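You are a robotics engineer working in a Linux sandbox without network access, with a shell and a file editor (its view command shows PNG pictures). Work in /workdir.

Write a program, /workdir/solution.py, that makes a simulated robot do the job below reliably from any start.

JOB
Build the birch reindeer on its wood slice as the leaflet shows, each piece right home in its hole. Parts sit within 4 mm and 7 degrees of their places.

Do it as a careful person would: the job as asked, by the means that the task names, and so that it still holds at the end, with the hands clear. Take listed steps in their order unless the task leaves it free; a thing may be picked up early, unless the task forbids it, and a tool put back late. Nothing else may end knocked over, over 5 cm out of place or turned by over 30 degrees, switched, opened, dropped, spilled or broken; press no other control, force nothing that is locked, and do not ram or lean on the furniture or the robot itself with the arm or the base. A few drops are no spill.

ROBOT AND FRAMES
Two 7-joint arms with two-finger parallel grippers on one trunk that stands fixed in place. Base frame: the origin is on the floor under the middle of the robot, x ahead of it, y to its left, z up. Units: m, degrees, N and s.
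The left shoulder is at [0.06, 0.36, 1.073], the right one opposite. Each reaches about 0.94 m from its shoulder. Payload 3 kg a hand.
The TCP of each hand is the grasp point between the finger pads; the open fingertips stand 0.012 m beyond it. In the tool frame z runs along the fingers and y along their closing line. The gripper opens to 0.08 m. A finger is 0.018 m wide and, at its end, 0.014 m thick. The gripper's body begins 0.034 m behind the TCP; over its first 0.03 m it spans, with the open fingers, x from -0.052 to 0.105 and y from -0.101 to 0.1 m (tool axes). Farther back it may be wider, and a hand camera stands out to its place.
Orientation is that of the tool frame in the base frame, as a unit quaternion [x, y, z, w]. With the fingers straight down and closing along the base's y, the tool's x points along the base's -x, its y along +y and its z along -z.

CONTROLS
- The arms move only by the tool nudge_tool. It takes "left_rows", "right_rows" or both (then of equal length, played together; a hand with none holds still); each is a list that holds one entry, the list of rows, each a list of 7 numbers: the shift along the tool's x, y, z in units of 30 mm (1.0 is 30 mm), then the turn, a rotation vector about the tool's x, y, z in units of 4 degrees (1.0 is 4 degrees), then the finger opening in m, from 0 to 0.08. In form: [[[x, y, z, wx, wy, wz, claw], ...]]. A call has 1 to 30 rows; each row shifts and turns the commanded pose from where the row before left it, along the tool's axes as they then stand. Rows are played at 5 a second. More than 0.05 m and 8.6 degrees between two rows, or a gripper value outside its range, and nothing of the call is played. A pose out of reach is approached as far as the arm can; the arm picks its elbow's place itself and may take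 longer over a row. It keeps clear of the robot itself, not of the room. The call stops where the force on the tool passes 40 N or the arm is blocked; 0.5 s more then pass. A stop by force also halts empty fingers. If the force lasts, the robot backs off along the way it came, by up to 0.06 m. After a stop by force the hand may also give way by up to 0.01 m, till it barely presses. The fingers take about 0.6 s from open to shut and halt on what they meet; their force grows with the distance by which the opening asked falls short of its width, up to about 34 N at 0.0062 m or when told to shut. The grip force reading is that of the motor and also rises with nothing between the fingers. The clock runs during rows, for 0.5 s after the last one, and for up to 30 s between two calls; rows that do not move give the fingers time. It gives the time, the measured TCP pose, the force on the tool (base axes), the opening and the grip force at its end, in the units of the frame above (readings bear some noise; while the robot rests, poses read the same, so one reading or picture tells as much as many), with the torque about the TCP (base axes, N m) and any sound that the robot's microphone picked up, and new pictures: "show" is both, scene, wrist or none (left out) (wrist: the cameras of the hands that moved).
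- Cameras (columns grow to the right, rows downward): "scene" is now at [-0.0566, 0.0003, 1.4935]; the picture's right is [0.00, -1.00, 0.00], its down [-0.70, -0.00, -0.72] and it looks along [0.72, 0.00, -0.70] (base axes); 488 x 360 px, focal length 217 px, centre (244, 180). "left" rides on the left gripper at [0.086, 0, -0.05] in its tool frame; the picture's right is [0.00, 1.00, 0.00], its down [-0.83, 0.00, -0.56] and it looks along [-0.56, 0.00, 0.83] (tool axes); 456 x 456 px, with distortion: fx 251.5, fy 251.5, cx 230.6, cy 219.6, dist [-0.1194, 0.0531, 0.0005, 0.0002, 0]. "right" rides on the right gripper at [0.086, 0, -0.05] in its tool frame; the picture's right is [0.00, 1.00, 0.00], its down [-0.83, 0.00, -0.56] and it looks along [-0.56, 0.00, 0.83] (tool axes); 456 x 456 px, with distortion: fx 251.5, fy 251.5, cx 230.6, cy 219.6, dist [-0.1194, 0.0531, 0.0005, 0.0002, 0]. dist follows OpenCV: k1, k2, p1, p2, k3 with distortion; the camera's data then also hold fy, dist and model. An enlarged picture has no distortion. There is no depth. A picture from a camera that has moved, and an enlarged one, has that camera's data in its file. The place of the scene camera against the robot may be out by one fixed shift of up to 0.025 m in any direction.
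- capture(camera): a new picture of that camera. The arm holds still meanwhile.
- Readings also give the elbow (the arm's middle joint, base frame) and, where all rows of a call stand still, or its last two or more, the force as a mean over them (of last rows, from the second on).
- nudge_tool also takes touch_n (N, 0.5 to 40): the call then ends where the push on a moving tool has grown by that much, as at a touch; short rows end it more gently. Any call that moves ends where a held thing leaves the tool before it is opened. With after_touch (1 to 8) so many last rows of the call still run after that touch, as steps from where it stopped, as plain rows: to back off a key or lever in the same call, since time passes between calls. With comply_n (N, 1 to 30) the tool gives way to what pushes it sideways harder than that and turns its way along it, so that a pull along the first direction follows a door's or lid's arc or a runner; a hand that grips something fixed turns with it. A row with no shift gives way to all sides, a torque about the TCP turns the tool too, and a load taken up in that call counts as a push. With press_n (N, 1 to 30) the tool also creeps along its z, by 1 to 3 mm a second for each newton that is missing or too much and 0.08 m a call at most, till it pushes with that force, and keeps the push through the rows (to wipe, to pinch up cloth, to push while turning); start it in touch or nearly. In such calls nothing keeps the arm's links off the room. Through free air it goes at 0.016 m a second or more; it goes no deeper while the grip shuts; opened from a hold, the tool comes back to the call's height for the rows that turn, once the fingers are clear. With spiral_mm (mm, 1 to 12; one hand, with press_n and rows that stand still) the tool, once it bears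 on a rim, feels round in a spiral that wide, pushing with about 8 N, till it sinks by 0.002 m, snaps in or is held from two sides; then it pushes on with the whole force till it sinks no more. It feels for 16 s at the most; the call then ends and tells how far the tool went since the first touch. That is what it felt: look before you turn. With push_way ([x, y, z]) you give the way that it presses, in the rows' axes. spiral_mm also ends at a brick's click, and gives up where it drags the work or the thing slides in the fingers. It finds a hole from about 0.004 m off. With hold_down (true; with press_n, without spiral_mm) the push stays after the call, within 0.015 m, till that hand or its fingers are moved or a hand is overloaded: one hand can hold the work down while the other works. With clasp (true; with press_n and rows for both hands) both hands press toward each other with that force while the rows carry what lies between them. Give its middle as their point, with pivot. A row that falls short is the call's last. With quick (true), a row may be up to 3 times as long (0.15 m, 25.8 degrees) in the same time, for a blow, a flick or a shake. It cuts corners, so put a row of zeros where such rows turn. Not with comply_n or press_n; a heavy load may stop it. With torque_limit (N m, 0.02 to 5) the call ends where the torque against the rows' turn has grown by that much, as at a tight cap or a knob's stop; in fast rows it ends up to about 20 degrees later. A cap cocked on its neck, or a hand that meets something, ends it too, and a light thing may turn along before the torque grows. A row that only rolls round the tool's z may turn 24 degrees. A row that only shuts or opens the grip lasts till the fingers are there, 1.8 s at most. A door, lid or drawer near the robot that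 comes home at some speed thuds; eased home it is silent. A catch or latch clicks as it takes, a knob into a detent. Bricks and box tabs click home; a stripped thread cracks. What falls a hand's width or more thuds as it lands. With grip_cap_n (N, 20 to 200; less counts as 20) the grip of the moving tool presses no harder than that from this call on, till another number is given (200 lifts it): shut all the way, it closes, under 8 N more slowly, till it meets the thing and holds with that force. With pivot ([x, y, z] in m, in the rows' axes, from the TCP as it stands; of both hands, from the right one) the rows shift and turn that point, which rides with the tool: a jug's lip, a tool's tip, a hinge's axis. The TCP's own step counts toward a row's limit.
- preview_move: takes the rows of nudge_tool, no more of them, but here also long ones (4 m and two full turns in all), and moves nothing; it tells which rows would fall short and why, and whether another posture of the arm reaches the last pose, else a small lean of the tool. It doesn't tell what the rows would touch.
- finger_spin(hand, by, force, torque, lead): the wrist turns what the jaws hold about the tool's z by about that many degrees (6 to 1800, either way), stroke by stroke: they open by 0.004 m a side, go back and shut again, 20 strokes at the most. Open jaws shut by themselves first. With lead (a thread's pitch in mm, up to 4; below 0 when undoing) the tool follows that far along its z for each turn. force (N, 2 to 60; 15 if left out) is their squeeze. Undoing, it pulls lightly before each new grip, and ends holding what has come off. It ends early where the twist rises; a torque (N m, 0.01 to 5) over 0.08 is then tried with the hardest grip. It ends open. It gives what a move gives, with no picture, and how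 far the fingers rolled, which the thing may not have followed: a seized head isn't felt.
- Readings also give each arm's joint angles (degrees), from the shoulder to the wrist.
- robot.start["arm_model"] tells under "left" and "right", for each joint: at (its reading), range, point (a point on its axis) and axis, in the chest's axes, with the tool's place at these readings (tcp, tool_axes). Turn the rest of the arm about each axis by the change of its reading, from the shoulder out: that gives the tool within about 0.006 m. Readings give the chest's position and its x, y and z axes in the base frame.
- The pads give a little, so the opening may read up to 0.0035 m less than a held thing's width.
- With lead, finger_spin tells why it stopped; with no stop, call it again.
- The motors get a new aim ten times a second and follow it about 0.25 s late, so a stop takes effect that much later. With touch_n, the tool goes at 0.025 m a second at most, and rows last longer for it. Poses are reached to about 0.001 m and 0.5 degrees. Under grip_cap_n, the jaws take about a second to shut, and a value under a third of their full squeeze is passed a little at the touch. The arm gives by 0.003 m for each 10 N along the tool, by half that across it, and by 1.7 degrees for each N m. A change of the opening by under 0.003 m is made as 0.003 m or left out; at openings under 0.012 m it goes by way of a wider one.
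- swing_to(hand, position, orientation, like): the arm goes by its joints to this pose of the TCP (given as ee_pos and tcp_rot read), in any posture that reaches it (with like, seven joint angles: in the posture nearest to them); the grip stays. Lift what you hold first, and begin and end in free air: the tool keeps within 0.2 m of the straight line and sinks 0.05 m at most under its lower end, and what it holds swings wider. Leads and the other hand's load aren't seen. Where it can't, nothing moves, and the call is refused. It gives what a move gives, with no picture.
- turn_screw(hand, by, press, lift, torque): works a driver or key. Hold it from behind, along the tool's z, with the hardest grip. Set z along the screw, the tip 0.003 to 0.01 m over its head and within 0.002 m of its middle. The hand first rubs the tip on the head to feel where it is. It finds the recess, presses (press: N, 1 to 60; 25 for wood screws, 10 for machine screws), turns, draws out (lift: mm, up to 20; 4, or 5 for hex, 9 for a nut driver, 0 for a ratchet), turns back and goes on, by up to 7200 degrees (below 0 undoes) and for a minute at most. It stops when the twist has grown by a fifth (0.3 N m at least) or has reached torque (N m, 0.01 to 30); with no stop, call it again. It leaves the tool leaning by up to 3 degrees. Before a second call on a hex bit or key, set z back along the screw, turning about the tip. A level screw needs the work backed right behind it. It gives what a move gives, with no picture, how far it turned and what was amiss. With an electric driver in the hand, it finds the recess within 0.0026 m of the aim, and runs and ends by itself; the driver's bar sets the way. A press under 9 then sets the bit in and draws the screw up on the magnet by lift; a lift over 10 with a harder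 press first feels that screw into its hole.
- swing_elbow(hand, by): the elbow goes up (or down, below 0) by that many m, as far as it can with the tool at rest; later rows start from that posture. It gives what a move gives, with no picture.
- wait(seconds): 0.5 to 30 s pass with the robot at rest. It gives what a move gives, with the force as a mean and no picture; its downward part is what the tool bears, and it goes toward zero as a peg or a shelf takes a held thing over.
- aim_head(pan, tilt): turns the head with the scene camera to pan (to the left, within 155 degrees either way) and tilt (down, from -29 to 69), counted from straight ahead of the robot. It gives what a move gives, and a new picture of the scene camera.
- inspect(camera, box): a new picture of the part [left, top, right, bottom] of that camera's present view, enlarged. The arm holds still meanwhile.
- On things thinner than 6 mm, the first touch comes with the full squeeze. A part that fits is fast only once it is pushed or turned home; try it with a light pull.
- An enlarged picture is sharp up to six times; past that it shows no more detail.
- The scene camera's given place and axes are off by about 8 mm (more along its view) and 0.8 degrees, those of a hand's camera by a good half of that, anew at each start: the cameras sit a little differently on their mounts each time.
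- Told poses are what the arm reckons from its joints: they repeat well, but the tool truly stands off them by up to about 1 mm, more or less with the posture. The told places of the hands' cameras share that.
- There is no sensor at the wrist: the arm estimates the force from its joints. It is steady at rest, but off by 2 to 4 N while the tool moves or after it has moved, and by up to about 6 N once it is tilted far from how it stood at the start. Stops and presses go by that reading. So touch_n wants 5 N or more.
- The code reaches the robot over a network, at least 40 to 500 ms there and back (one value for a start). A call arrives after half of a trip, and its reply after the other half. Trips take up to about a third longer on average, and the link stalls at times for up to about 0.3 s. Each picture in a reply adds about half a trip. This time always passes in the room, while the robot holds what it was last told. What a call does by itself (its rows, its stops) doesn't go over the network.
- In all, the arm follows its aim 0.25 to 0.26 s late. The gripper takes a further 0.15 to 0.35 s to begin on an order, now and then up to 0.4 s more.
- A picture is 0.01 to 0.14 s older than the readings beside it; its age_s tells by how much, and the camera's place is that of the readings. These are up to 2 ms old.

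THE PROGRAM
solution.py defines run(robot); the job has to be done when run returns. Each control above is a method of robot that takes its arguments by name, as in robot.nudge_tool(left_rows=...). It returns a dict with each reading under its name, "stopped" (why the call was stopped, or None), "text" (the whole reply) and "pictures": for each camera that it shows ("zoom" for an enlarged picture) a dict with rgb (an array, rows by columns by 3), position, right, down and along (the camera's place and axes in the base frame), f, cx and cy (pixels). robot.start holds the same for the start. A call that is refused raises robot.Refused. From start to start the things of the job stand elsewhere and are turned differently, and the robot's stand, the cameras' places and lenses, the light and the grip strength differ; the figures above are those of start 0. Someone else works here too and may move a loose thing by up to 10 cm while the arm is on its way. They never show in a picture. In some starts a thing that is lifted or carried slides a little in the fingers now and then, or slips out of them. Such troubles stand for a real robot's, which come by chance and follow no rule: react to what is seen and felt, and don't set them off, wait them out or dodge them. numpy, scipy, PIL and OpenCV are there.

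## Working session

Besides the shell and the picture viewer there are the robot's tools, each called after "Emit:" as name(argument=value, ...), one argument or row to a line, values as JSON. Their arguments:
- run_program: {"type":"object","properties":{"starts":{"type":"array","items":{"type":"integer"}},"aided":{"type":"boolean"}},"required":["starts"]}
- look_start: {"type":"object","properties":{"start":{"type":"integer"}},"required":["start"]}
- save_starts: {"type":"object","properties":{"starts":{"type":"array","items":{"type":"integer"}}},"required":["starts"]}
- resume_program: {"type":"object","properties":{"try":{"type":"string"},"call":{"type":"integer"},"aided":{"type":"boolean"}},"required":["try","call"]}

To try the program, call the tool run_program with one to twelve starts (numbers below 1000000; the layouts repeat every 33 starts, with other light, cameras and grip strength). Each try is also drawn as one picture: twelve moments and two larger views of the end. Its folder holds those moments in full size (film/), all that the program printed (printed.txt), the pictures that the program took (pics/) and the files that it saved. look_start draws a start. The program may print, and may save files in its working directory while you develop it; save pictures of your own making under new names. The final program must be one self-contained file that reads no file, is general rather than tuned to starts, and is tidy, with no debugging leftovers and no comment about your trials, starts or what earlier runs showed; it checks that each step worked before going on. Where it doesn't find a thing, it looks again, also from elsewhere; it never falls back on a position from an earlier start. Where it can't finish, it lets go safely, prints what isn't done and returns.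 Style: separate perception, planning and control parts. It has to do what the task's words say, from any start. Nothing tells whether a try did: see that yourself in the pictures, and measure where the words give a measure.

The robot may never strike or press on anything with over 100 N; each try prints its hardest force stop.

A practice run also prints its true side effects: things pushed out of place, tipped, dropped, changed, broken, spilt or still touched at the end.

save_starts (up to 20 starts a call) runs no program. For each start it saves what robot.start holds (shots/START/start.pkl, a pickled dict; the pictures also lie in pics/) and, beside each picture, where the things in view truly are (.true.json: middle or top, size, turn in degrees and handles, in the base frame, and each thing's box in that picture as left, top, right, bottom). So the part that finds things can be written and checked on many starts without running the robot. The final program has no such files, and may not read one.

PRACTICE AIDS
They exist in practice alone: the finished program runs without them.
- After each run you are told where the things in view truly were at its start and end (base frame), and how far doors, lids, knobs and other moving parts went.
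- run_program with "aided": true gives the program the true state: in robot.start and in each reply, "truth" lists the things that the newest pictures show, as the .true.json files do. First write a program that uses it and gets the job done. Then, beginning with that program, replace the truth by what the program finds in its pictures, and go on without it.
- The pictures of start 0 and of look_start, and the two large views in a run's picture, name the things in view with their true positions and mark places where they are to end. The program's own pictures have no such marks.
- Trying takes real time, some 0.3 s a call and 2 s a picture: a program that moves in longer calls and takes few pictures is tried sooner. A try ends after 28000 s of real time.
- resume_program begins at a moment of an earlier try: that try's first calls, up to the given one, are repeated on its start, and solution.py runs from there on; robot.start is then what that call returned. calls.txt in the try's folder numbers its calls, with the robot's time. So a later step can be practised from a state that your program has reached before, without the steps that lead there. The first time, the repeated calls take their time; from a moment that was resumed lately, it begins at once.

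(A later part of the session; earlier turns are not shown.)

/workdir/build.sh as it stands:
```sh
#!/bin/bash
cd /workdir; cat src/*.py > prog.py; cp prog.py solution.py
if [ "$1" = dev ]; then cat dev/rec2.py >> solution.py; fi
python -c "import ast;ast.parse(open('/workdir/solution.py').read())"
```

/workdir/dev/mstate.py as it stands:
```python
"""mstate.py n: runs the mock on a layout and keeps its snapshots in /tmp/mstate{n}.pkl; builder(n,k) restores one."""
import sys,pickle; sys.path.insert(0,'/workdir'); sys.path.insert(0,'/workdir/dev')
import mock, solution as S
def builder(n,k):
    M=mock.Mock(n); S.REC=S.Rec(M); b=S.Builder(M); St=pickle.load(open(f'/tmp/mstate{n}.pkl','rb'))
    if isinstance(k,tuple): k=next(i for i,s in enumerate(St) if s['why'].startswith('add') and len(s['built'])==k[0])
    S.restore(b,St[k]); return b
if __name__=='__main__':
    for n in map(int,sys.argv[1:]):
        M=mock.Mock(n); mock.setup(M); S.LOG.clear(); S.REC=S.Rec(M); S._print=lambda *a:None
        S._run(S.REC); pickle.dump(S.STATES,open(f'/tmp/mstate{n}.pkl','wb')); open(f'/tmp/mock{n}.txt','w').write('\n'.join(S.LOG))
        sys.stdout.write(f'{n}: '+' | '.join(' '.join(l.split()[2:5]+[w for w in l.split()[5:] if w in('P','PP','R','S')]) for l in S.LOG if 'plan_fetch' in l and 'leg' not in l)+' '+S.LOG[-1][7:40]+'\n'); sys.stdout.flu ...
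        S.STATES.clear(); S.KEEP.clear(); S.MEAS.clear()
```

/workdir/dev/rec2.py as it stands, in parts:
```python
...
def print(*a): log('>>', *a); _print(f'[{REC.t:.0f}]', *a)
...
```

```bash
cd /workdir && export OMP_NUM_THREADS=1 && ./build.sh dev && (python dev/mstate.py 16 4 28 0 2 6 > /tmp/m_a.txt 2>&1 &  python dev/mstate.py 21 22 23 24 25 26 > /tmp/m_b.txt 2>&1; wait); cat /tmp/m_a.txt /tmp/m_b.txt | cut -c1-220
```

```text
16: body left 0.3 | neck left 0.2 | tail left 0.2 | collar left 0.4 | head left 2.2 | antler left 0.9 | antler left 10.1 P | nose left 2.2 >> The reindeer is built, and eve
4: body left 0.0 | neck left 0.0 | tail left 0.0 | collar left 0.0 | head left 4.2 | antler right 10.1 P | antler left 14.4 PP | nose left 1.0 >> The reindeer is built, and eve
28: neck left 0.1 | tail right 0.3 | collar left 0.1 | head left 0.1 | antler right 11.0 P | antler right 12.9 S | antler left 0.3 | nose left 1.0 >> The reindeer is built, and eve
0: body left 0.2 | neck right 0.2 | tail right 0.9 | collar right 0.4 | head right 1.3 | antler right 0.7 | antler right 0.2 | nose right 1.3 >> The reindeer is built, and eve
2: body left 0.0 | neck left 0.0 | tail left 0.6 | collar left 0.0 | head left 1.8 | antler right 0.5 | antler right 0.0 | nose right 1.0 >> The reindeer is built, and eve
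6: body right 0.0 | neck left 0.0 | tail right 0.0 | collar left 1.0 | head left 0.7 | antler right 1.1 | antler right 0.4 | nose right 13.0 S | nose left 3.8 >> The reindeer is built, and eve
21: body left 0.1 | neck left 0.1 | tail right 0.3 | collar left 0.0 | head left 0.1 | antler right 2.0 | antler left 1.0 | nose left 1.0 >> The reindeer is built, and eve
22: body left 7.2 | neck left 0.2 | tail right 0.7 | collar left 0.1 | head left 0.2 | antler right 1.1 | antler right 0.3 | nose right 1.6 >> The reindeer is built, and eve
23: body right 2.0 | neck left 0.0 | tail right 0.2 | collar left 0.5 | head left 0.0 | antler right 0.5 | antler right 0.0 | nose right 1.5 >> The reindeer is built, and eve
24: body right 0.2 | neck left 0.0 | tail right 0.2 | collar right 0.0 | head left 1.3 | antler right 1.2 | antler right 0.0 | nose left 1.3 >> The reindeer is built, and eve
25: body right 1.6 | neck right 0.3 | tail right 0.3 | collar right 0.1 | head right 1.0 | antler right 0.6 | antler right 0.0 | nose right 1.2 >> The reindeer is built, and eve
26: body right 0.5 | neck right 0.4 | tail left 0.4 | collar left 0.8 | head right 0.1 | antler right 0.6 | antler right 0.1 | nose right 1.2 >> The reindeer is built, and eve
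```

```bash
cd /workdir && ./build.sh && cp solution.py /tmp/final_v3.py && diff /tmp/final_v2.py solution.py; awk 'length>130' solution.py | wc -l
```

```text
1558c1558,1559
<     """The way of a hand to a goal, as low over a floor as there is room."""
---
>     """The way of a hand to a goal, as low over a floor as there is room. On the way to its parking place every
>     step aside is tried, so that the arms do not lock each other in."""
1582,1583c1583,1585
<     for wide, narrow in ((25 * MM, 8 * MM), (10 * MM, 2 * MM)):
<         exits, entries = steps_aside(hand.tool), steps_aside(goal)
---
>     asides, homeward = steps_aside(hand.tool), near(goal, parking(world, hand), 1 * MM, 1)
>     for wide, narrow, first in [(25 * MM, 8 * MM, 0)] + [(10 * MM, 2 * MM, k) for k in range(len(asides) if homeward else 1)]:
>         exits, entries = asides[first:], steps_aside(goal)
2493a2496
>         self.park(taker)
0
```

Emit:
run_program(
  starts=[252,253,254,255,256,257,258,259,268,280],
)

```text
start 252: the program ran to its end; ended at 1237 s after 827 calls; force stops 0; side effects: none; picture: runs/052_start252/film.png
truly, at the start (base frame, m): small birch slice middle [0.72, 0.072, 0.752], turned -87.0 degrees; thin birch leg middle [0.62, 0.4, 0.788], turned -90.0 degrees; thin birch leg middle [0.68, 0.4, 0.788], turned -90.0 degrees; thin birch leg middle [0.62, 0.345, 0.788], turned -90.0 degrees; thin birch leg middle [0.68, 0.345, 0.788], turned -90.0 degrees; reindeer body middle [0.607, -0.109, 0.761], turned -96.0 degrees; thick birch neck middle [0.616, 0.45, 0.77], turned 143.0 degrees; red collar ring middle [0.606, 0.207, 0.747], turned -137.0 degrees; reindeer head middle [0.748, 0.252, 0.757], turned -95.0 degrees; brown antler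 middle [0.712, -0.207, 0.781], turned 3.0 degrees; brown antler middle [0.71, -0.162, 0.781], turned 3.0 degrees; red nose middle [0.579, 0.067, 0.758], turned -100.0 degrees; white pompom tail middle [0.834, -0.142, 0.76], turned -171.0 degrees; antler block middle [0.691, -0.136, 0.75], turned 3.0 degrees; boxwood pick middle [0.618, 0.51, 0.773], turned -90.0 degrees; leg block middle [0.65, 0.345, 0.75], turned -90.0 degrees
truly, at the end (base frame, m): small birch slice middle [0.721, 0.072, 0.752], turned -87.0 degrees; thin birch leg middle [0.73, 0.114, 0.792], turned -42.0 degrees; thin birch leg middle [0.734, 0.031, 0.792], turned 63.0 degrees; thin birch leg middle [0.712, 0.029, 0.792], turned -162.0 degrees; thin birch leg middle [0.708, 0.113, 0.792], turned -117.0 degrees; reindeer body middle [0.721, 0.072, 0.844], turned -87.0 degrees; thick birch neck middle [0.719, 0.117, 0.878], turned 116.0 degrees; red collar ring middle [0.72, 0.117, 0.873], turned -126.0 degrees; reindeer head middle [0.718, 0.133, 0.91], turned -87.0 degrees; brown antler middle [0.692, 0.123, 0.947], turned -177.0 degrees; brown antler middle [0.744, 0.126, 0.947], turned 3.0 degrees; red nose middle [0.716, 0.17, 0.902], turned 165.0 degrees; white pompom tail middle [0.723, 0.018, 0.868], turned -153.0 degrees; boxwood pick middle [0.618, 0.51, 0.773], turned -90.0 degrees; brass candle cup middle [0.597, 0.585, 0.756], turned -90.0 degrees; boxwood pick middle [0.696, 0.51, 0.773], turned -90.0 degrees
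The leg is in.
The leg is in.
The leg is in.
The leg is in.
Setback: the body does not go into its hole.
The body is in.
The neck is in.
The tail is in.
The collar is in.
The head is in.
The antler is in.
The antler is in.
The nose is in.
The reindeer is built, and every piece was seen in its place.

start 253: the program ran to its end; ended at 1153 s after 744 calls; force stops 0; side effects: none; picture: runs/052_start253/film.png
truly, at the start (base frame, m): small birch slice middle [0.753, 0.104, 0.752], turned 107.0 degrees; thin birch leg middle [0.62, 0.35, 0.788], turned -90.0 degrees; thin birch leg middle [0.68, 0.35, 0.788], turned -90.0 degrees; thin birch leg middle [0.62, 0.295, 0.788], turned -90.0 degrees; thin birch leg middle [0.68, 0.295, 0.788], turned -90.0 degrees; reindeer body middle [0.603, -0.176, 0.761], turned -109.0 degrees; thick birch neck middle [0.84, 0.26, 0.77], turned 15.0 degrees; red collar ring middle [0.565, 0.244, 0.747], turned 37.0 degrees; reindeer head middle [0.627, -0.045, 0.757], turned -176.0 degrees; brown antler middle [0.708, -0.242, 0.781], turned 0.0 degrees; brown antler middle [0.708, -0.197, 0.781], turned 0.0 degrees; red nose middle [0.845, -0.149, 0.758], turned 27.0 degrees; white pompom tail middle [0.79, -0.138, 0.76], turned 9.0 degrees; leg block middle [0.65, 0.295, 0.75], turned -90.0 degrees; antler block middle [0.69, -0.17, 0.75], turned 0.0 degrees; boxwood pick middle [0.618, 0.46, 0.773], turned -90.0 degrees
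truly, at the end (base frame, m): small birch slice middle [0.753, 0.104, 0.752], turned 107.0 degrees; thin birch leg middle [0.776, 0.067, 0.792], turned -58.0 degrees; thin birch leg middle [0.752, 0.147, 0.792], turned -103.0 degrees; thin birch leg middle [0.731, 0.141, 0.792], turned -43.0 degrees; thin birch leg middle [0.755, 0.06, 0.792], turned 168.0 degrees; reindeer body middle [0.754, 0.104, 0.844], turned 107.0 degrees; thick birch neck middle [0.767, 0.061, 0.878], turned -12.0 degrees; red collar ring middle [0.768, 0.061, 0.873], turned 84.0 degrees; reindeer head middle [0.771, 0.046, 0.91], turned 107.0 degrees; brown antler middle [0.744, 0.047, 0.947], turned -163.0 degrees; brown antler middle [0.793, 0.062, 0.948], turned 18.0 degrees; red nose middle [0.783, 0.01, 0.903], turned 19.0 degrees; white pompom tail middle [0.738, 0.156, 0.868], turned -49.0 degrees; boxwood pick middle [0.618, 0.46, 0.773], turned -90.0 degrees; brass candle cup middle [0.597, 0.535, 0.756], turned -90.0 degrees; brass candle cup middle [0.597, 0.605, 0.756], turned -90.0 degrees
The leg is in.
The leg is in.
The leg is in.
The leg is in.
Setback: the body cannot be put in as it is held.
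The body is in.
The neck is in.
The tail is in.
The collar is in.
The head is in.
The antler is in.
The antler is in.
The nose is in.
The reindeer is built, and every piece was seen in its place.

start 254: the program ran to its end; ended at 945 s after 627 calls; force stops 0; side effects: none; picture: runs/052_start254/film.png
truly, at the start (base frame, m): small birch slice middle [0.678, 0.07, 0.752], turned -91.0 degrees; thin birch leg middle [0.628, 0.43, 0.788], turned -95.0 degrees; thin birch leg middle [0.687, 0.425, 0.788], turned -95.0 degrees; thin birch leg middle [0.623, 0.376, 0.788], turned -95.0 degrees; thin birch leg middle [0.683, 0.371, 0.788], turned -95.0 degrees; reindeer body middle [0.578, -0.119, 0.761], turned -89.0 degrees; thick birch neck middle [0.766, 0.222, 0.77], turned -149.0 degrees; red collar ring middle [0.694, 0.19, 0.747], turned -24.0 degrees; reindeer head middle [0.788, 0.299, 0.757], turned 167.0 degrees; brown antler middle [0.688, -0.192, 0.781], turned -6.0 degrees; brown antler middle [0.693, -0.148, 0.781], turned -6.0 degrees; red nose middle [0.776, -0.051, 0.758], turned 124.0 degrees; white pompom tail middle [0.747, -0.1, 0.76], turned -115.0 degrees; antler block middle [0.679, -0.119, 0.75], turned -6.0 degrees; leg block middle [0.653, 0.373, 0.75], turned -95.0 degrees; boxwood pick middle [0.618, 0.51, 0.773], turned -90.0 degrees
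truly, at the end (base frame, m): small birch slice middle [0.678, 0.07, 0.752], turned -91.0 degrees; thin birch leg middle [0.69, 0.112, 0.792], turned 42.0 degrees; thin birch leg middle [0.668, 0.112, 0.792], turned 22.0 degrees; thin birch leg middle [0.666, 0.028, 0.792], turned -79.0 degrees; thin birch leg middle [0.688, 0.028, 0.792], turned -121.0 degrees; reindeer body middle [0.678, 0.069, 0.844], turned 89.0 degrees; thick birch neck middle [0.677, 0.025, 0.878], turned -151.0 degrees; red collar ring middle [0.678, 0.025, 0.873], turned 35.0 degrees; reindeer head middle [0.678, 0.009, 0.91], turned 90.0 degrees; brown antler middle [0.704, 0.019, 0.947], turned 0.0 degrees; brown antler middle [0.653, 0.019, 0.948], turned 180.0 degrees; red nose middle [0.677, -0.029, 0.903], turned 28.0 degrees; white pompom tail middle [0.679, 0.123, 0.868], turned -26.0 degrees; boxwood pick middle [0.618, 0.51, 0.773], turned -90.0 degrees; brass candle cup middle [0.597, 0.585, 0.756], turned -90.0 degrees; boxwood pick middle [0.696, 0.51, 0.773], turned -90.0 degrees
The leg is in.
The leg is in.
The leg is in.
The leg is in.
The body is in.
The neck is in.
The tail is in.
The collar is in.
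The head is in.
The antler is in.
The antler is in.
The nose is in.
The reindeer is built, and every piece was seen in its place.

start 255: the program ran to its end; ended at 1042 s after 678 calls; force stops 0; side effects: none; picture: runs/052_start255/film.png
truly, at the start (base frame, m): small birch slice middle [0.721, -0.044, 0.752], turned -172.0 degrees; thin birch leg middle [0.614, 0.237, 0.788], turned -94.0 degrees; thin birch leg middle [0.674, 0.232, 0.788], turned -94.0 degrees; thin birch leg middle [0.61, 0.182, 0.788], turned -94.0 degrees; thin birch leg middle [0.669, 0.177, 0.788], turned -94.0 degrees; reindeer body middle [0.599, -0.235, 0.761], turned -90.0 degrees; thick birch neck middle [0.575, 0.305, 0.77], turned -178.0 degrees; red collar ring middle [0.545, -0.059, 0.747], turned 64.0 degrees; reindeer head middle [0.791, 0.146, 0.757], turned 78.0 degrees; brown antler middle [0.711, -0.316, 0.781], turned 10.0 degrees; brown antler middle [0.703, -0.272, 0.781], turned 10.0 degrees; red nose middle [0.58, 0.068, 0.758], turned -150.0 degrees; white pompom tail middle [0.758, -0.191, 0.76], turned 88.0 degrees; leg block middle [0.639, 0.18, 0.75], turned -94.0 degrees; boxwood pick middle [0.618, 0.36, 0.773], turned -90.0 degrees; boxwood pick middle [0.696, 0.36, 0.773], turned -90.0 degrees
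truly, at the end (base frame, m): small birch slice middle [0.721, -0.044, 0.752], turned -172.0 degrees; thin birch leg middle [0.678, -0.038, 0.792], turned -117.0 degrees; thin birch leg middle [0.761, -0.027, 0.792], turned 7.0 degrees; thin birch leg middle [0.764, -0.049, 0.792], turned -115.0 degrees; thin birch leg middle [0.681, -0.06, 0.792], turned -118.0 degrees; reindeer body middle [0.721, -0.043, 0.844], turned 7.0 degrees; thick birch neck middle [0.676, -0.05, 0.878], turned -158.0 degrees; red collar ring middle [0.677, -0.05, 0.873], turned 89.0 degrees; reindeer head middle [0.659, -0.053, 0.909], turned 7.0 degrees; brown antler middle [0.662, -0.027, 0.947], turned 97.0 degrees; brown antler middle [0.669, -0.078, 0.947], turned -82.0 degrees; red nose middle [0.623, -0.057, 0.899], turned 137.0 degrees; white pompom tail middle [0.775, -0.037, 0.868], turned 96.0 degrees; brass candle cup middle [0.597, 0.505, 0.756], turned -90.0 degrees; brass candle cup middle [0.597, 0.435, 0.756], turned -90.0 degrees; brass candle cup middle [0.597, 0.575, 0.756], turned -90.0 degrees
The leg is in.
The leg is in.
The leg is in.
The leg is in.
The body is in.
The neck is in.
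The tail is in.
The collar is in.
The head is in.
The antler is in.
The antler is in.
The nose is in.
The reindeer is built, and every piece was seen in its place.

start 256: the program ran to its end; ended at 951 s after 600 calls; force stops 0; side effects: none; picture: runs/052_start256/film.png
truly, at the start (base frame, m): small birch slice middle [0.765, -0.019, 0.752], turned 90.0 degrees; thin birch leg middle [0.71, 0.257, 0.788], turned -57.0 degrees; thin birch leg middle [0.76, 0.29, 0.788], turned -57.0 degrees; thin birch leg middle [0.74, 0.211, 0.788], turned -57.0 degrees; thin birch leg middle [0.79, 0.244, 0.788], turned -57.0 degrees; reindeer body middle [0.597, -0.236, 0.761], turned -89.0 degrees; thick birch neck middle [0.621, 0.219, 0.77], turned 103.0 degrees; red collar ring middle [0.63, 0.062, 0.747], turned 27.0 degrees; reindeer head middle [0.587, -0.088, 0.757], turned -85.0 degrees; brown antler middle [0.696, -0.335, 0.781], turned -4.0 degrees; brown antler middle [0.699, -0.291, 0.781], turned -4.0 degrees; red nose middle [0.754, -0.147, 0.758], turned -62.0 degrees; white pompom tail middle [0.842, -0.22, 0.76], turned 170.0 degrees; boxwood pick middle [0.618, 0.36, 0.773], turned -90.0 degrees; antler block middle [0.683, -0.262, 0.75], turned -4.0 degrees; boxwood pick middle [0.696, 0.36, 0.773], turned -90.0 degrees
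truly, at the end (base frame, m): small birch slice middle [0.764, -0.019, 0.752], turned 90.0 degrees; thin birch leg middle [0.775, 0.023, 0.792], turned 169.0 degrees; thin birch leg middle [0.753, 0.022, 0.792], turned -165.0 degrees; thin birch leg middle [0.776, -0.061, 0.792], turned -159.0 degrees; thin birch leg middle [0.753, -0.061, 0.792], turned -41.0 degrees; reindeer body middle [0.765, -0.02, 0.844], turned 90.0 degrees; thick birch neck middle [0.764, -0.065, 0.878], turned 75.0 degrees; red collar ring middle [0.764, -0.064, 0.873], turned 111.0 degrees; reindeer head middle [0.764, -0.083, 0.909], turned 90.0 degrees; brown antler middle [0.739, -0.077, 0.947], turned -180.0 degrees; brown antler middle [0.79, -0.077, 0.947], turned 0.0 degrees; red nose middle [0.764, -0.119, 0.899], turned -141.0 degrees; white pompom tail middle [0.765, 0.034, 0.868], turned -160.0 degrees; brass candle cup middle [0.597, 0.505, 0.756], turned -90.0 degrees; brass candle cup middle [0.597, 0.435, 0.756], turned -90.0 degrees; brass candle cup middle [0.597, 0.575, 0.756], turned -90.0 degrees
The leg is in.
The leg is in.
The leg is in.
The leg is in.
The body is in.
The neck is in.
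The tail is in.
The collar is in.
The head is in.
The antler is in.
The antler is in.
The nose is in.
The reindeer is built, and every piece was seen in its place.

start 257: the program ran to its end; ended at 2071 s after 1152 calls; force stops 0; side effects: rd nose on the floor; picture: runs/052_start257/film.png
truly, at the start (base frame, m): small birch slice middle [0.743, -0.088, 0.752], turned -90.0 degrees; thin birch leg middle [0.586, 0.176, 0.788], turned -96.0 degrees; thin birch leg middle [0.646, 0.169, 0.788], turned -96.0 degrees; thin birch leg middle [0.58, 0.121, 0.788], turned -96.0 degrees; thin birch leg middle [0.64, 0.114, 0.788], turned -96.0 degrees; reindeer body middle [0.571, -0.232, 0.761], turned -96.0 degrees; thick birch neck middle [0.582, 0.264, 0.77], turned 172.0 degrees; red collar ring middle [0.729, 0.12, 0.747], turned 88.0 degrees; reindeer head middle [0.606, -0.087, 0.757], turned 88.0 degrees; brown antler middle [0.688, -0.352, 0.781], turned 1.0 degrees; brown antler middle [0.688, -0.307, 0.781], turned 1.0 degrees; red nose middle [0.868, -0.283, 0.758], turned -142.0 degrees; white pompom tail middle [0.796, 0.04, 0.76], turned -171.0 degrees; boxwood pick middle [0.618, 0.36, 0.773], turned -90.0 degrees; leg block middle [0.61, 0.118, 0.75], turned -96.0 degrees; antler block middle [0.67, -0.28, 0.75], turned 1.0 degrees
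truly, at the end (base frame, m): small birch slice middle [0.744, -0.088, 0.752], turned -90.0 degrees; thin birch leg middle [0.755, -0.13, 0.792], turned -128.0 degrees; thin birch leg middle [0.733, -0.046, 0.792], turned -123.0 degrees; thin birch leg middle [0.733, -0.13, 0.792], turned -159.0 degrees; thin birch leg middle [0.755, -0.046, 0.792], turned -23.0 degrees; reindeer body middle [0.743, -0.088, 0.844], turned 90.0 degrees; thick birch neck middle [0.744, -0.133, 0.878], turned 143.0 degrees; red collar ring middle [0.743, -0.132, 0.873], turned -162.0 degrees; reindeer head middle [0.744, -0.149, 0.91], turned 90.0 degrees; brown antler middle [0.719, -0.14, 0.948], turned -180.0 degrees; brown antler middle [0.77, -0.139, 0.947], turned 1.0 degrees; red nose middle [0.247, -0.8, 0.007], turned -4.0 degrees; white pompom tail middle [0.743, -0.033, 0.868], turned -126.0 degrees; brass candle cup middle [0.597, 0.505, 0.756], turned -90.0 degrees; brass candle cup middle [0.597, 0.435, 0.756], turned -90.0 degrees; brass candle cup middle [0.597, 0.575, 0.756], turned -90.0 degrees
The leg is in.
The leg is in.
The leg is in.
The leg is in.
The body is in.
The neck is in.
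The tail is in.
Setback: the fingers shut to 0.0 mm, not to 30 mm.
The collar is in.
The head is in.
The antler is in.
The antler is in.
Setback: the nose is no longer in the right hand.
Setback: no nose is to be seen.
Setback: no nose is to be seen.
Setback: no nose is to be seen.
Setback: no nose is to be seen.
Setback: no nose is to be seen.
Setback: no nose is to be seen.
Setback: no nose is to be seen.
Setback: no nose is to be seen.
Setback: no nose is to be seen.
Setback: no nose is to be seen.
Setback: no nose is to be seen.
Not done: nose

start 258: the program ran to its end; ended at 1153 s after 668 calls; force stops 0; side effects: none; picture: runs/052_start258/film.png
truly, at the start (base frame, m): small birch slice middle [0.814, 0.002, 0.752], turned -90.0 degrees; thin birch leg middle [0.697, 0.315, 0.788], turned -59.0 degrees; thin birch leg middle [0.749, 0.346, 0.788], turned -59.0 degrees; thin birch leg middle [0.725, 0.268, 0.788], turned -59.0 degrees; thin birch leg middle [0.777, 0.299, 0.788], turned -59.0 degrees; reindeer body middle [0.676, -0.27, 0.761], turned 79.0 degrees; thick birch neck middle [0.773, 0.141, 0.77], turned -123.0 degrees; red collar ring middle [0.679, 0.092, 0.747], turned -17.0 degrees; reindeer head middle [0.679, -0.117, 0.757], turned -34.0 degrees; brown antler middle [0.793, -0.295, 0.781], turned -3.0 degrees; brown antler middle [0.795, -0.25, 0.781], turned -3.0 degrees; red nose middle [0.701, -0.048, 0.758], turned -88.0 degrees; white pompom tail middle [0.859, -0.256, 0.76], turned 154.0 degrees; boxwood pick middle [0.718, 0.41, 0.773], turned -90.0 degrees; leg block middle [0.751, 0.283, 0.75], turned -59.0 degrees; boxwood pick middle [0.796, 0.41, 0.773], turned -90.0 degrees
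truly, at the end (base frame, m): small birch slice middle [0.814, 0.002, 0.752], turned -90.0 degrees; thin birch leg middle [0.825, 0.044, 0.792], turned 166.0 degrees; thin birch leg middle [0.803, 0.043, 0.792], turned -104.0 degrees; thin birch leg middle [0.826, -0.04, 0.792], turned -28.0 degrees; thin birch leg middle [0.804, -0.041, 0.792], turned -165.0 degrees; reindeer body middle [0.814, 0.001, 0.844], turned 91.0 degrees; thick birch neck middle [0.815, -0.044, 0.878], turned -33.0 degrees; red collar ring middle [0.815, -0.043, 0.873], turned -32.0 degrees; reindeer head middle [0.815, -0.06, 0.91], turned 92.0 degrees; brown antler middle [0.841, -0.05, 0.947], turned 2.0 degrees; brown antler middle [0.79, -0.052, 0.947], turned -179.0 degrees; red nose middle [0.816, -0.097, 0.902], turned 153.0 degrees; white pompom tail middle [0.814, 0.055, 0.868], turned -161.0 degrees; boxwood pick middle [0.718, 0.41, 0.773], turned -90.0 degrees; brass candle cup middle [0.697, 0.485, 0.756], turned -90.0 degrees; brass candle cup middle [0.697, 0.555, 0.756], turned -90.0 degrees
The leg is in.
The leg is in.
The leg is in.
The leg is in.
The body is in.
The neck is in.
The tail is in.
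The collar is in.
The head is in.
The antler is in.
The antler is in.
The nose is in.
The reindeer is built, and every piece was seen in its place.

start 259: the program ran to its end; ended at 1273 s after 739 calls; force stops 0; side effects: none; picture: runs/052_start259/film.png
truly, at the start (base frame, m): small birch slice middle [0.782, 0.066, 0.752], turned 88.0 degrees; thin birch leg middle [0.795, 0.348, 0.788], turned -92.0 degrees; thin birch leg middle [0.855, 0.346, 0.788], turned -92.0 degrees; thin birch leg middle [0.793, 0.293, 0.788], turned -92.0 degrees; thin birch leg middle [0.853, 0.291, 0.788], turned -92.0 degrees; reindeer body middle [0.66, -0.257, 0.761], turned -86.0 degrees; thick birch neck middle [0.748, 0.207, 0.77], turned -179.0 degrees; red collar ring middle [0.685, 0.225, 0.747], turned 43.0 degrees; reindeer head middle [0.645, 0.01, 0.757], turned -51.0 degrees; brown antler middle [0.875, -0.308, 0.781], turned 1.0 degrees; brown antler middle [0.874, -0.263, 0.781], turned 1.0 degrees; red nose middle [0.676, -0.131, 0.758], turned 22.0 degrees; white pompom tail middle [0.795, -0.275, 0.76], turned -116.0 degrees; boxwood pick middle [0.668, 0.41, 0.773], turned -90.0 degrees; boxwood pick middle [0.746, 0.41, 0.773], turned -90.0 degrees; brass candle cup middle [0.647, 0.485, 0.756], turned -90.0 degrees
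truly, at the end (base frame, m): small birch slice middle [0.782, 0.066, 0.752], turned 88.0 degrees; thin birch leg middle [0.795, 0.108, 0.792], turned 175.0 degrees; thin birch leg middle [0.792, 0.024, 0.792], turned -170.0 degrees; thin birch leg middle [0.773, 0.108, 0.792], turned -92.0 degrees; thin birch leg middle [0.77, 0.025, 0.792], turned -122.0 degrees; reindeer body middle [0.783, 0.066, 0.844], turned -92.0 degrees; thick birch neck middle [0.784, 0.111, 0.878], turned -92.0 degrees; red collar ring middle [0.785, 0.111, 0.873], turned -70.0 degrees; reindeer head middle [0.785, 0.127, 0.91], turned -92.0 degrees; brown antler middle [0.811, 0.117, 0.947], turned -2.0 degrees; brown antler middle [0.76, 0.118, 0.948], turned 179.0 degrees; red nose middle [0.786, 0.164, 0.903], turned -4.0 degrees; white pompom tail middle [0.781, 0.012, 0.868], turned -74.0 degrees; boxwood pick middle [0.668, 0.41, 0.773], turned -90.0 degrees; brass candle cup middle [0.647, 0.485, 0.756], turned -90.0 degrees; brass candle cup middle [0.647, 0.555, 0.756], turned -90.0 degrees
The leg is in.
The leg is in.
The leg is in.
The leg is in.
The body is in.
The neck is in.
The tail is in.
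The collar is in.
The head is in.
The antler is in.
The antler is in.
Setback: the nose is no longer in the left hand.
The nose is in.
The reindeer is built, and every piece was seen in its place.

start 268: the program ran to its end; ended at 1009 s after 653 calls; force stops 0; side effects: none; picture: runs/052_start268/film.png
truly, at the start (base frame, m): small birch slice middle [0.757, 0.118, 0.752], turned -90.0 degrees; thin birch leg middle [0.818, 0.491, 0.788], turned -103.0 degrees; thin birch leg middle [0.876, 0.478, 0.788], turned -103.0 degrees; thin birch leg middle [0.806, 0.437, 0.788], turned -103.0 degrees; thin birch leg middle [0.864, 0.424, 0.788], turned -103.0 degrees; reindeer body middle [0.621, -0.021, 0.761], turned -89.0 degrees; thick birch neck middle [0.669, 0.272, 0.77], turned 143.0 degrees; red collar ring middle [0.606, 0.317, 0.747], turned 20.0 degrees; reindeer head middle [0.825, 0.243, 0.757], turned 23.0 degrees; brown antler middle [0.792, -0.158, 0.781], turned -23.0 degrees; brown antler middle [0.81, -0.116, 0.781], turned -23.0 degrees; red nose middle [0.703, -0.064, 0.758], turned -159.0 degrees; white pompom tail middle [0.728, 0.302, 0.76], turned 83.0 degrees; antler block middle [0.804, -0.084, 0.75], turned -23.0 degrees
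truly, at the end (base frame, m): small birch slice middle [0.758, 0.117, 0.752], turned -90.0 degrees; thin birch leg middle [0.769, 0.159, 0.792], turned 149.0 degrees; thin birch leg middle [0.747, 0.16, 0.792], turned -151.0 degrees; thin birch leg middle [0.768, 0.075, 0.792], turned 125.0 degrees; thin birch leg middle [0.746, 0.076, 0.792], turned -120.0 degrees; reindeer body middle [0.758, 0.118, 0.844], turned 90.0 degrees; thick birch neck middle [0.756, 0.072, 0.878], turned -166.0 degrees; red collar ring middle [0.756, 0.073, 0.873], turned 35.0 degrees; reindeer head middle [0.754, 0.055, 0.909], turned 90.0 degrees; brown antler middle [0.778, 0.06, 0.948], turned -1.0 degrees; brown antler middle [0.727, 0.062, 0.946], turned 179.0 degrees; red nose middle [0.755, 0.018, 0.899], turned -5.0 degrees; white pompom tail middle [0.758, 0.172, 0.868], turned 82.0 degrees; boxwood pick middle [0.668, 0.56, 0.773], turned -90.0 degrees; brass candle cup middle [0.647, 0.635, 0.756], turned -90.0 degrees; boxwood pick middle [0.746, 0.56, 0.773], turned -90.0 degrees
The leg is in.
The leg is in.
The leg is in.
The leg is in.
The body is in.
The neck is in.
The tail is in.
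The collar is in.
The head is in.
The antler is in.
The antler is in.
The nose is in.
The reindeer is built, and every piece was seen in its place.

start 280: the program ran to its end; ended at 1146 s after 726 calls; force stops 0; side effects: none; picture: runs/052_start280/film.png
truly, at the start (base frame, m): small birch slice middle [0.806, 0.137, 0.752], turned 83.0 degrees; thin birch leg middle [0.638, 0.469, 0.788], turned -88.0 degrees; thin birch leg middle [0.698, 0.47, 0.788], turned -88.0 degrees; thin birch leg middle [0.64, 0.414, 0.788], turned -88.0 degrees; thin birch leg middle [0.7, 0.415, 0.788], turned -88.0 degrees; reindeer body middle [0.852, -0.081, 0.761], turned 104.0 degrees; thick birch neck middle [0.691, 0.07, 0.77], turned 123.0 degrees; red collar ring middle [0.643, 0.029, 0.747], turned -68.0 degrees; reindeer head middle [0.822, 0.303, 0.757], turned 61.0 degrees; brown antler middle [0.772, -0.126, 0.781], turned 7.0 degrees; brown antler middle [0.767, -0.081, 0.781], turned 7.0 degrees; red nose middle [0.704, 0.257, 0.758], turned 130.0 degrees; white pompom tail middle [0.676, 0.134, 0.76], turned 164.0 degrees; leg block middle [0.67, 0.415, 0.75], turned -88.0 degrees; boxwood pick middle [0.668, 0.56, 0.773], turned -90.0 degrees; antler block middle [0.746, -0.057, 0.75], turned 7.0 degrees
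truly, at the end (base frame, m): small birch slice middle [0.806, 0.137, 0.752], turned 83.0 degrees; thin birch leg middle [0.812, 0.094, 0.792], turned 158.0 degrees; thin birch leg middle [0.79, 0.097, 0.792], turned -157.0 degrees; thin birch leg middle [0.822, 0.177, 0.792], turned -4.0 degrees; thin birch leg middle [0.8, 0.18, 0.792], turned 158.0 degrees; reindeer body middle [0.806, 0.137, 0.844], turned -97.0 degrees; thick birch neck middle [0.811, 0.183, 0.878], turned 128.0 degrees; red collar ring middle [0.812, 0.182, 0.873], turned -163.0 degrees; reindeer head middle [0.814, 0.2, 0.909], turned -97.0 degrees; brown antler middle [0.788, 0.198, 0.947], turned 173.0 degrees; brown antler middle [0.838, 0.191, 0.947], turned -7.0 degrees; red nose middle [0.818, 0.237, 0.898], turned 16.0 degrees; white pompom tail middle [0.8, 0.084, 0.868], turned 158.0 degrees; boxwood pick middle [0.668, 0.56, 0.773], turned -90.0 degrees; leg block middle [0.669, 0.415, 0.75], turned -88.0 degrees; brass candle cup middle [0.647, 0.635, 0.756], turned -90.0 degrees
The leg is in.
The leg is in.
The leg is in.
The leg is in.
The body is in.
The neck is in.
The tail is in.
The collar is in.
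The head is in.
The antler is in.
The antler is in.
The nose is in.
The reindeer is built, and every piece was seen in its place.
```

```bash
cd /workdir && cmp solution.py /tmp/final_v3.py && echo same && wc -l solution.py && grep -n "open(\|pickle\|truth\|import os\|import sys\|sleep" solution.py | head; ls runs/052_start257 runs/052_start257/film | head -30; grep -n "^SEATS" -B22 -A22 src/20_models.py | cut -c1-150
```

```text
same
2687 solution.py
runs/052_start257:
calls.txt
film
film.png
pics
printed.txt
solution.py

runs/052_start257/film:
00_0s.png
01_46s.png
02_104s.png
03_165s.png
04_299s.png
05_461s.png
06_705s.png
07_870s.png
08_1075s.png
09_1324s.png
10_1723s.png
11_2071s.png
320-    """Things that are plugged together as one thing, in the first one's frame."""
321-    parts = [t.at(inverse(things[0].pose)) for t in things]
322-    edges = []
323-    for part in parts:
324-        edge = placed_edge(part.pose, np.concatenate(part.kind.edges))
325-        room = np.min([s.distance(edge[:, 0]) for p in parts if p is not part for s in p.solids] + [np.ones(len(edge))], 0)
326-        edges.append(edge[room > 0.6 * MM])
327-    return Thing(Kind(things[0].kind.name, PALE, [s for p in parts for s in p.solids], [], edges,
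328-                      [s.at(p.pose) for p in parts for s in p.kind.rounded]), things[0].pose)
329-
330-
331-@dataclass(eq=False)
332-class Seat:
333-    """Where a part belongs in its parent's frame, and which of the built parts show where that is."""
334-    kind: Kind
335-    parent: Kind
336-    pose: np.ndarray
337-    guides: tuple
338-    snug: bool = False      # a small plug, with little more than a millimetre of lead-in
339-    sag: np.ndarray = field(default_factory=lambda: np.eye(4))      # how it settles in the joints' play
340-
341-
342:SEATS = [*[Seat(LEG, SLICE, at_mm(x, y, 28.5), (SLICE, LEG)) for x, y in LEG_HOLES],
343-         Seat(BODY, SLICE, at_mm(z=76), (SLICE, LEG)),
344-         Seat(NECK, BODY, at_mm(44, 0, 38), (BODY,)),
345-         Seat(TAIL, BODY, at_mm(-54, 0, 37.5), (BODY, NECK), True),
346-         Seat(COLLAR, BODY, at_mm(44, 0, 33), (BODY, NECK)),
347-         Seat(HEAD, BODY, at_mm(58, 0, 68), (BODY, NECK), sag=at_mm(5, 0, -2) @ turn(Y, 10)),
348-         *[Seat(ANTLER, HEAD, at_mm(-14, 7.5 * side, 20) @ turn(Z, 90 * side), (HEAD,), True) for side in (1, -1)],
349-         Seat(NOSE, HEAD, at_mm(46) @ turn(Y, 90), (HEAD,), True)]
350-
351-
352-PALM = [box((-20, -101, -60), (20, 101, -34)), box((-31, -101, -115), (31, 101, -58)),
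353-        box((-52, -35, -90), (-28, 35, -45)), rod(48, -200, -100), box((-40, -40, -165), (88, 40, -115))]
354-CAMERA_HOUSING = [box((73, -14, -85), (108, 14, -49)), box((20, -14, -100), (90, 14, -62))]
355-CAMERA_MOUNT = frame(np.array([[0, -0.8271, -0.5621], [1, 0, 0], [0, -0.5621, 0.8271]]), (0.086, 0, -0.05))
356-
357-
358-def finger_solids(opening):
359-    """The fingers in the tool frame; the pad's far corners are cut off."""
360-    w = opening / MM / 2
361-    finger = [*[box((-x, w, -10), (x, w + 14, z)) for x, z in FINGER_CORNERS / MM],
362-              box((-10.5, w + 4, -36), (10.5, w + 27, -20)), box((-10, w + 3, -20), (10, w + 20, -9))]
363-    return finger + [s.at(turn(Z, 180)) for s in finger]
364-
```

View /workdir/runs/052_start257/film.png

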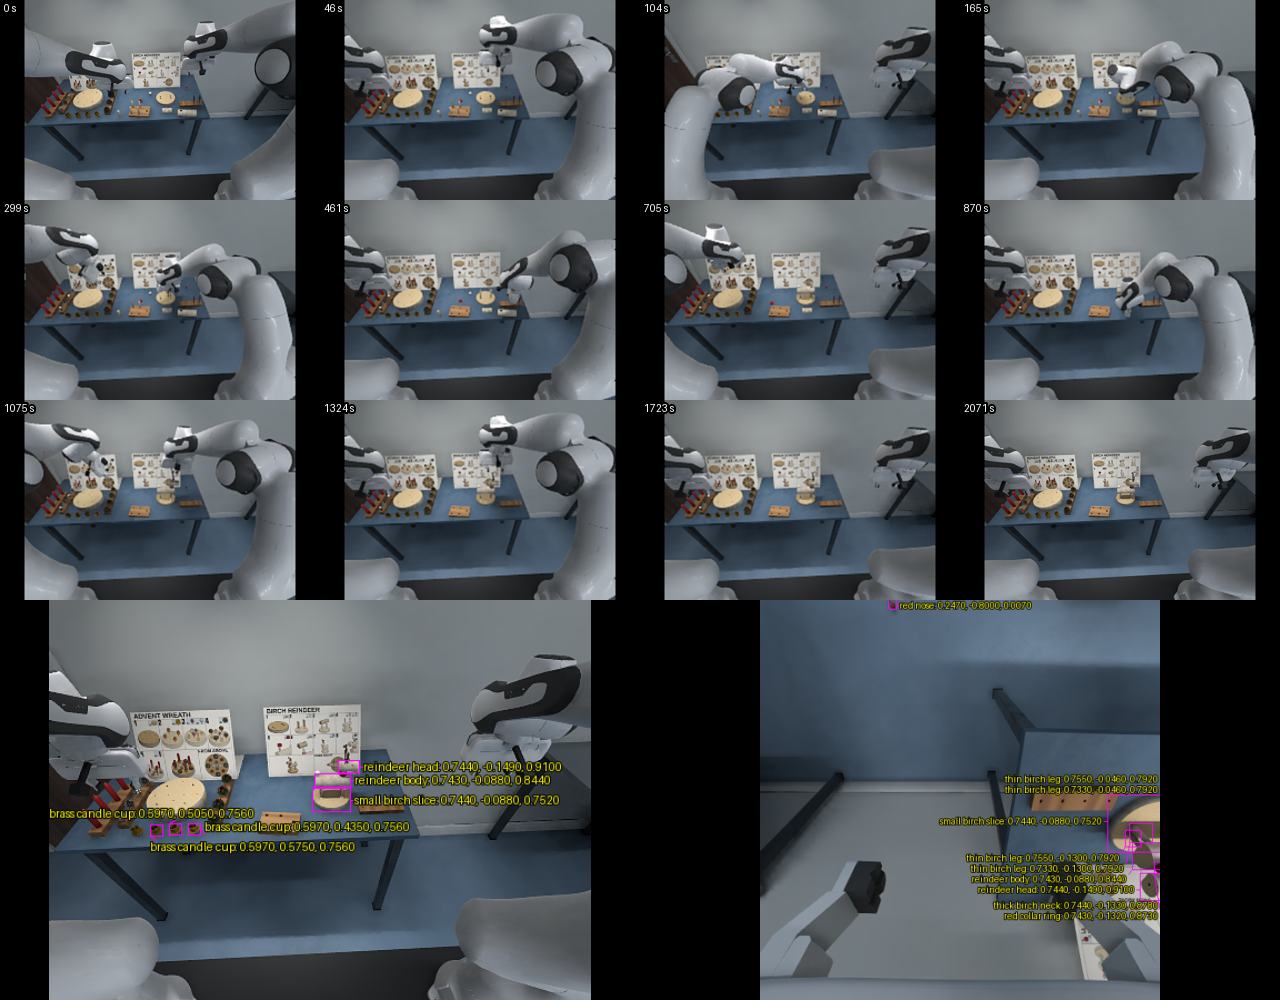

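View /workdir/runs/052_start280/film.png

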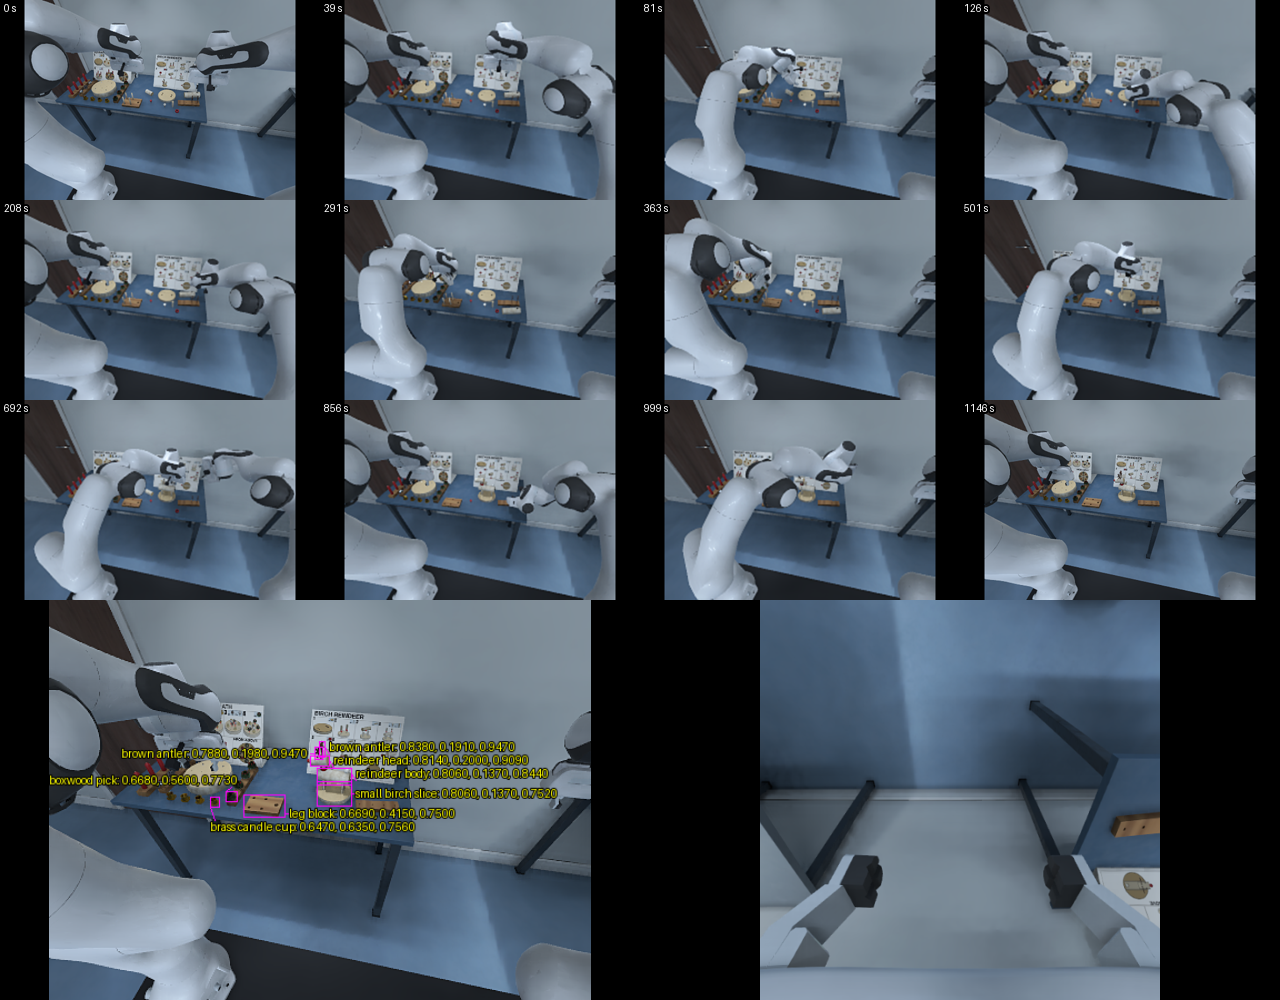

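```bash
cd /workdir && export OMP_NUM_THREADS=1 && cat > /tmp/meas52.py <<'EOF'
import numpy as np
# start: slice, body, body yaw, neck, collar, head, antlers, nose, tail (mm, true values from the run's reply)
D={252:((721,72),(721,72,844),-87,(719,117,878),(720,117,873),(718,133,910),[(692,123,947),(744,126,947)],(716,170,902),(723,18,868)),
253:((753,104),(754,104,844),107,(767,61,878),(768,61,873),(771,46,910),[(744,47,947),(793,62,948)],(783,10,903),(738,156,868)),
254:((678,70),(678,69,844),89,(677,25,878),(678,25,873),(678,9,910),[(704,19,947),(653,19,948)],(677,-29,903),(679,123,868)),
255:((721,-44),(721,-43,844),7,(676,-50,878),(677,-50,873),(659,-53,909),[(662,-27,947),(669,-78,947)],(623,-57,899),(775,-37,868)),
256:((764,-19),(765,-20,844),90,(764,-65,878),(764,-64,873),(764,-83,909),[(739,-77,947),(790,-77,947)],(764,-119,899),(765,34,868)),
258:((814,2),(814,1,844),91,(815,-44,878),(815,-43,873),(815,-60,910),[(841,-50,947),(790,-52,947)],(816,-97,902),(814,55,868)),
259:((782,66),(783,66,844),-92,(784,111,878),(785,111,873),(785,127,910),[(811,117,947),(760,118,948)],(786,164,903),(781,12,868)),
268:((758,117),(758,118,844),90,(756,72,878),(756,73,873),(754,55,909),[(778,60,948),(727,62,946)],(755,18,899),(758,172,868)),
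280:((806,137),(806,137,844),-97,(811,183,878),(812,182,873),(814,200,909),[(788,198,947),(838,191,947)],(818,237,898),(800,84,868))}
for k,(s,b,yaw,n,c,h,a,no,t) in D.items():
    f=-np.array([np.cos(np.radians(yaw)),np.sin(np.radians(yaw))]); al=lambda p,q:(np.array(p[:2])-q[:2])@f
    am=np.mean(a,0); up=am[2]-h[2]; back=al(am,h); r=np.hypot(up,back)
    tilt=np.degrees(np.arctan2(back,up)+np.arcsin(14/r))
    print(k,f'body-slice {np.hypot(*(np.array(b[:2])-s)):.1f} neck {al(n,b)-44:+.1f} collar {al(c,b)-44:+.1f} tail {al(t,b)+54:+.1f} head/body {al(h,b)-58:+.1f} head/neck {al(h,n)-14:+.1f} head droop {tilt:.1f} deg  nose dist {np.linalg.norm(np.array(no)-h):.1f}')
EOF
python /tmp/meas52.py; grep -n "^NECK\|^HEAD\|^BODY" -A5 src/20_models.py | cut -c1-150 | head -30; ls -d runs/04[0-9]*/calls.pkl | head -30; grep -h "check head" runs/046*/log.txt | head -5
```

```text
252 body-slice 0.0 neck +1.0 collar +1.0 tail -0.0 head/body +3.1 head/neck +2.0 head droop 8.7 deg  nose dist 37.9
253 body-slice 1.0 neck +0.9 collar +1.2 tail -0.4 head/body +2.4 head/neck +1.5 head droop 8.0 deg  nose dist 38.6
254 body-slice 1.0 neck +0.0 collar -0.0 tail -0.0 head/body +2.0 head/neck +2.0 head droop 6.2 deg  nose dist 38.7
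255 body-slice 1.0 neck +1.5 collar +0.5 tail -0.3 head/body +4.8 head/neck +3.2 head droop 11.6 deg  nose dist 37.6
256 body-slice 1.4 neck +1.0 collar +0.0 tail +0.0 head/body +5.0 head/neck +4.0 head droop 12.4 deg  nose dist 37.4
258 body-slice 1.0 neck +1.0 collar +0.0 tail +0.0 head/body +3.0 head/neck +2.0 head droop 7.9 deg  nose dist 37.9
259 body-slice 1.0 neck +1.0 collar +1.0 tail -0.0 head/body +3.0 head/neck +2.0 head droop 7.0 deg  nose dist 37.7
268 body-slice 1.0 neck +2.0 collar +1.0 tail +0.0 head/body +5.0 head/neck +3.0 head droop 12.4 deg  nose dist 38.3
280 body-slice 0.0 neck +2.3 collar +1.4 tail +0.7 head/body +5.5 head/neck +3.2 head droop 13.0 deg  nose dist 38.8
254:NECK = peg_kind("neck", 8, 60, rests=[], entry=18, count=1)
255:BODY = log_kind("body", 26, 135, 17,
256-                [draped(circle((44, 0, 0), 8.15, dark=True), 26), draped(circle((-54, 0, 0), 2.65, count=20, dark=True), 26)]
257-                + [circle((x, y, -17), 6.2, count=12, dark=True) for x, y in LEG_HOLES],
258-                [(44, 0, 26), (-54, 0, 26)], entry=12)
259:HEAD = log_kind("head", 20, 72, 14,
260-                [draped(slot(-14, y, 8.4, 4.4), 20) for y in (7.5, -7.5)]
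261-                + [circle((36, 0, 0), 2.65, X, 20, dark=True), circle((-14, 0, -14), 8.15, dark=True)],
262-                [(-14, 6, 19), (-14, -6, 19), (12, 14, 15), (12, -14, 15), (-14, 0, -14)], entry=14, hole_x=-14,
263-                knobs=[ball(3).at(at_mm(12, y, 13.4)) for y in (13.4, -13.4)])
264-COLLAR = Kind("collar", RED, [rod(14.8, -6.8, 6.8)], [at_mm(z=7), at_mm(z=15) @ turn(Y, 90)],
runs/040_start151/calls.pkl
runs/040_start153/calls.pkl
runs/040_start154/calls.pkl
runs/040_start155/calls.pkl
runs/040_start157/calls.pkl
runs/040_start162/calls.pkl
runs/040_start163/calls.pkl
runs/041_start198/calls.pkl
runs/041_start199/calls.pkl
runs/041_start200/calls.pkl
runs/041_start201/calls.pkl
runs/041_start202/calls.pkl
runs/041_start203/calls.pkl
runs/041_start204/calls.pkl
runs/041_start205/calls.pkl
runs/041_start206/calls.pkl
runs/041_start207/calls.pkl
runs/042_start204/calls.pkl
runs/043_start204/calls.pkl
runs/044_start204/calls.pkl
runs/045_start204/calls.pkl
runs/047_start214/calls.pkl
runs/047_start226/calls.pkl
runs/047_start230/calls.pkl
runs/048_start214/calls.pkl
runs/049_start214/calls.pklgrep: runs/046*/log.txt: No such file or directory
```

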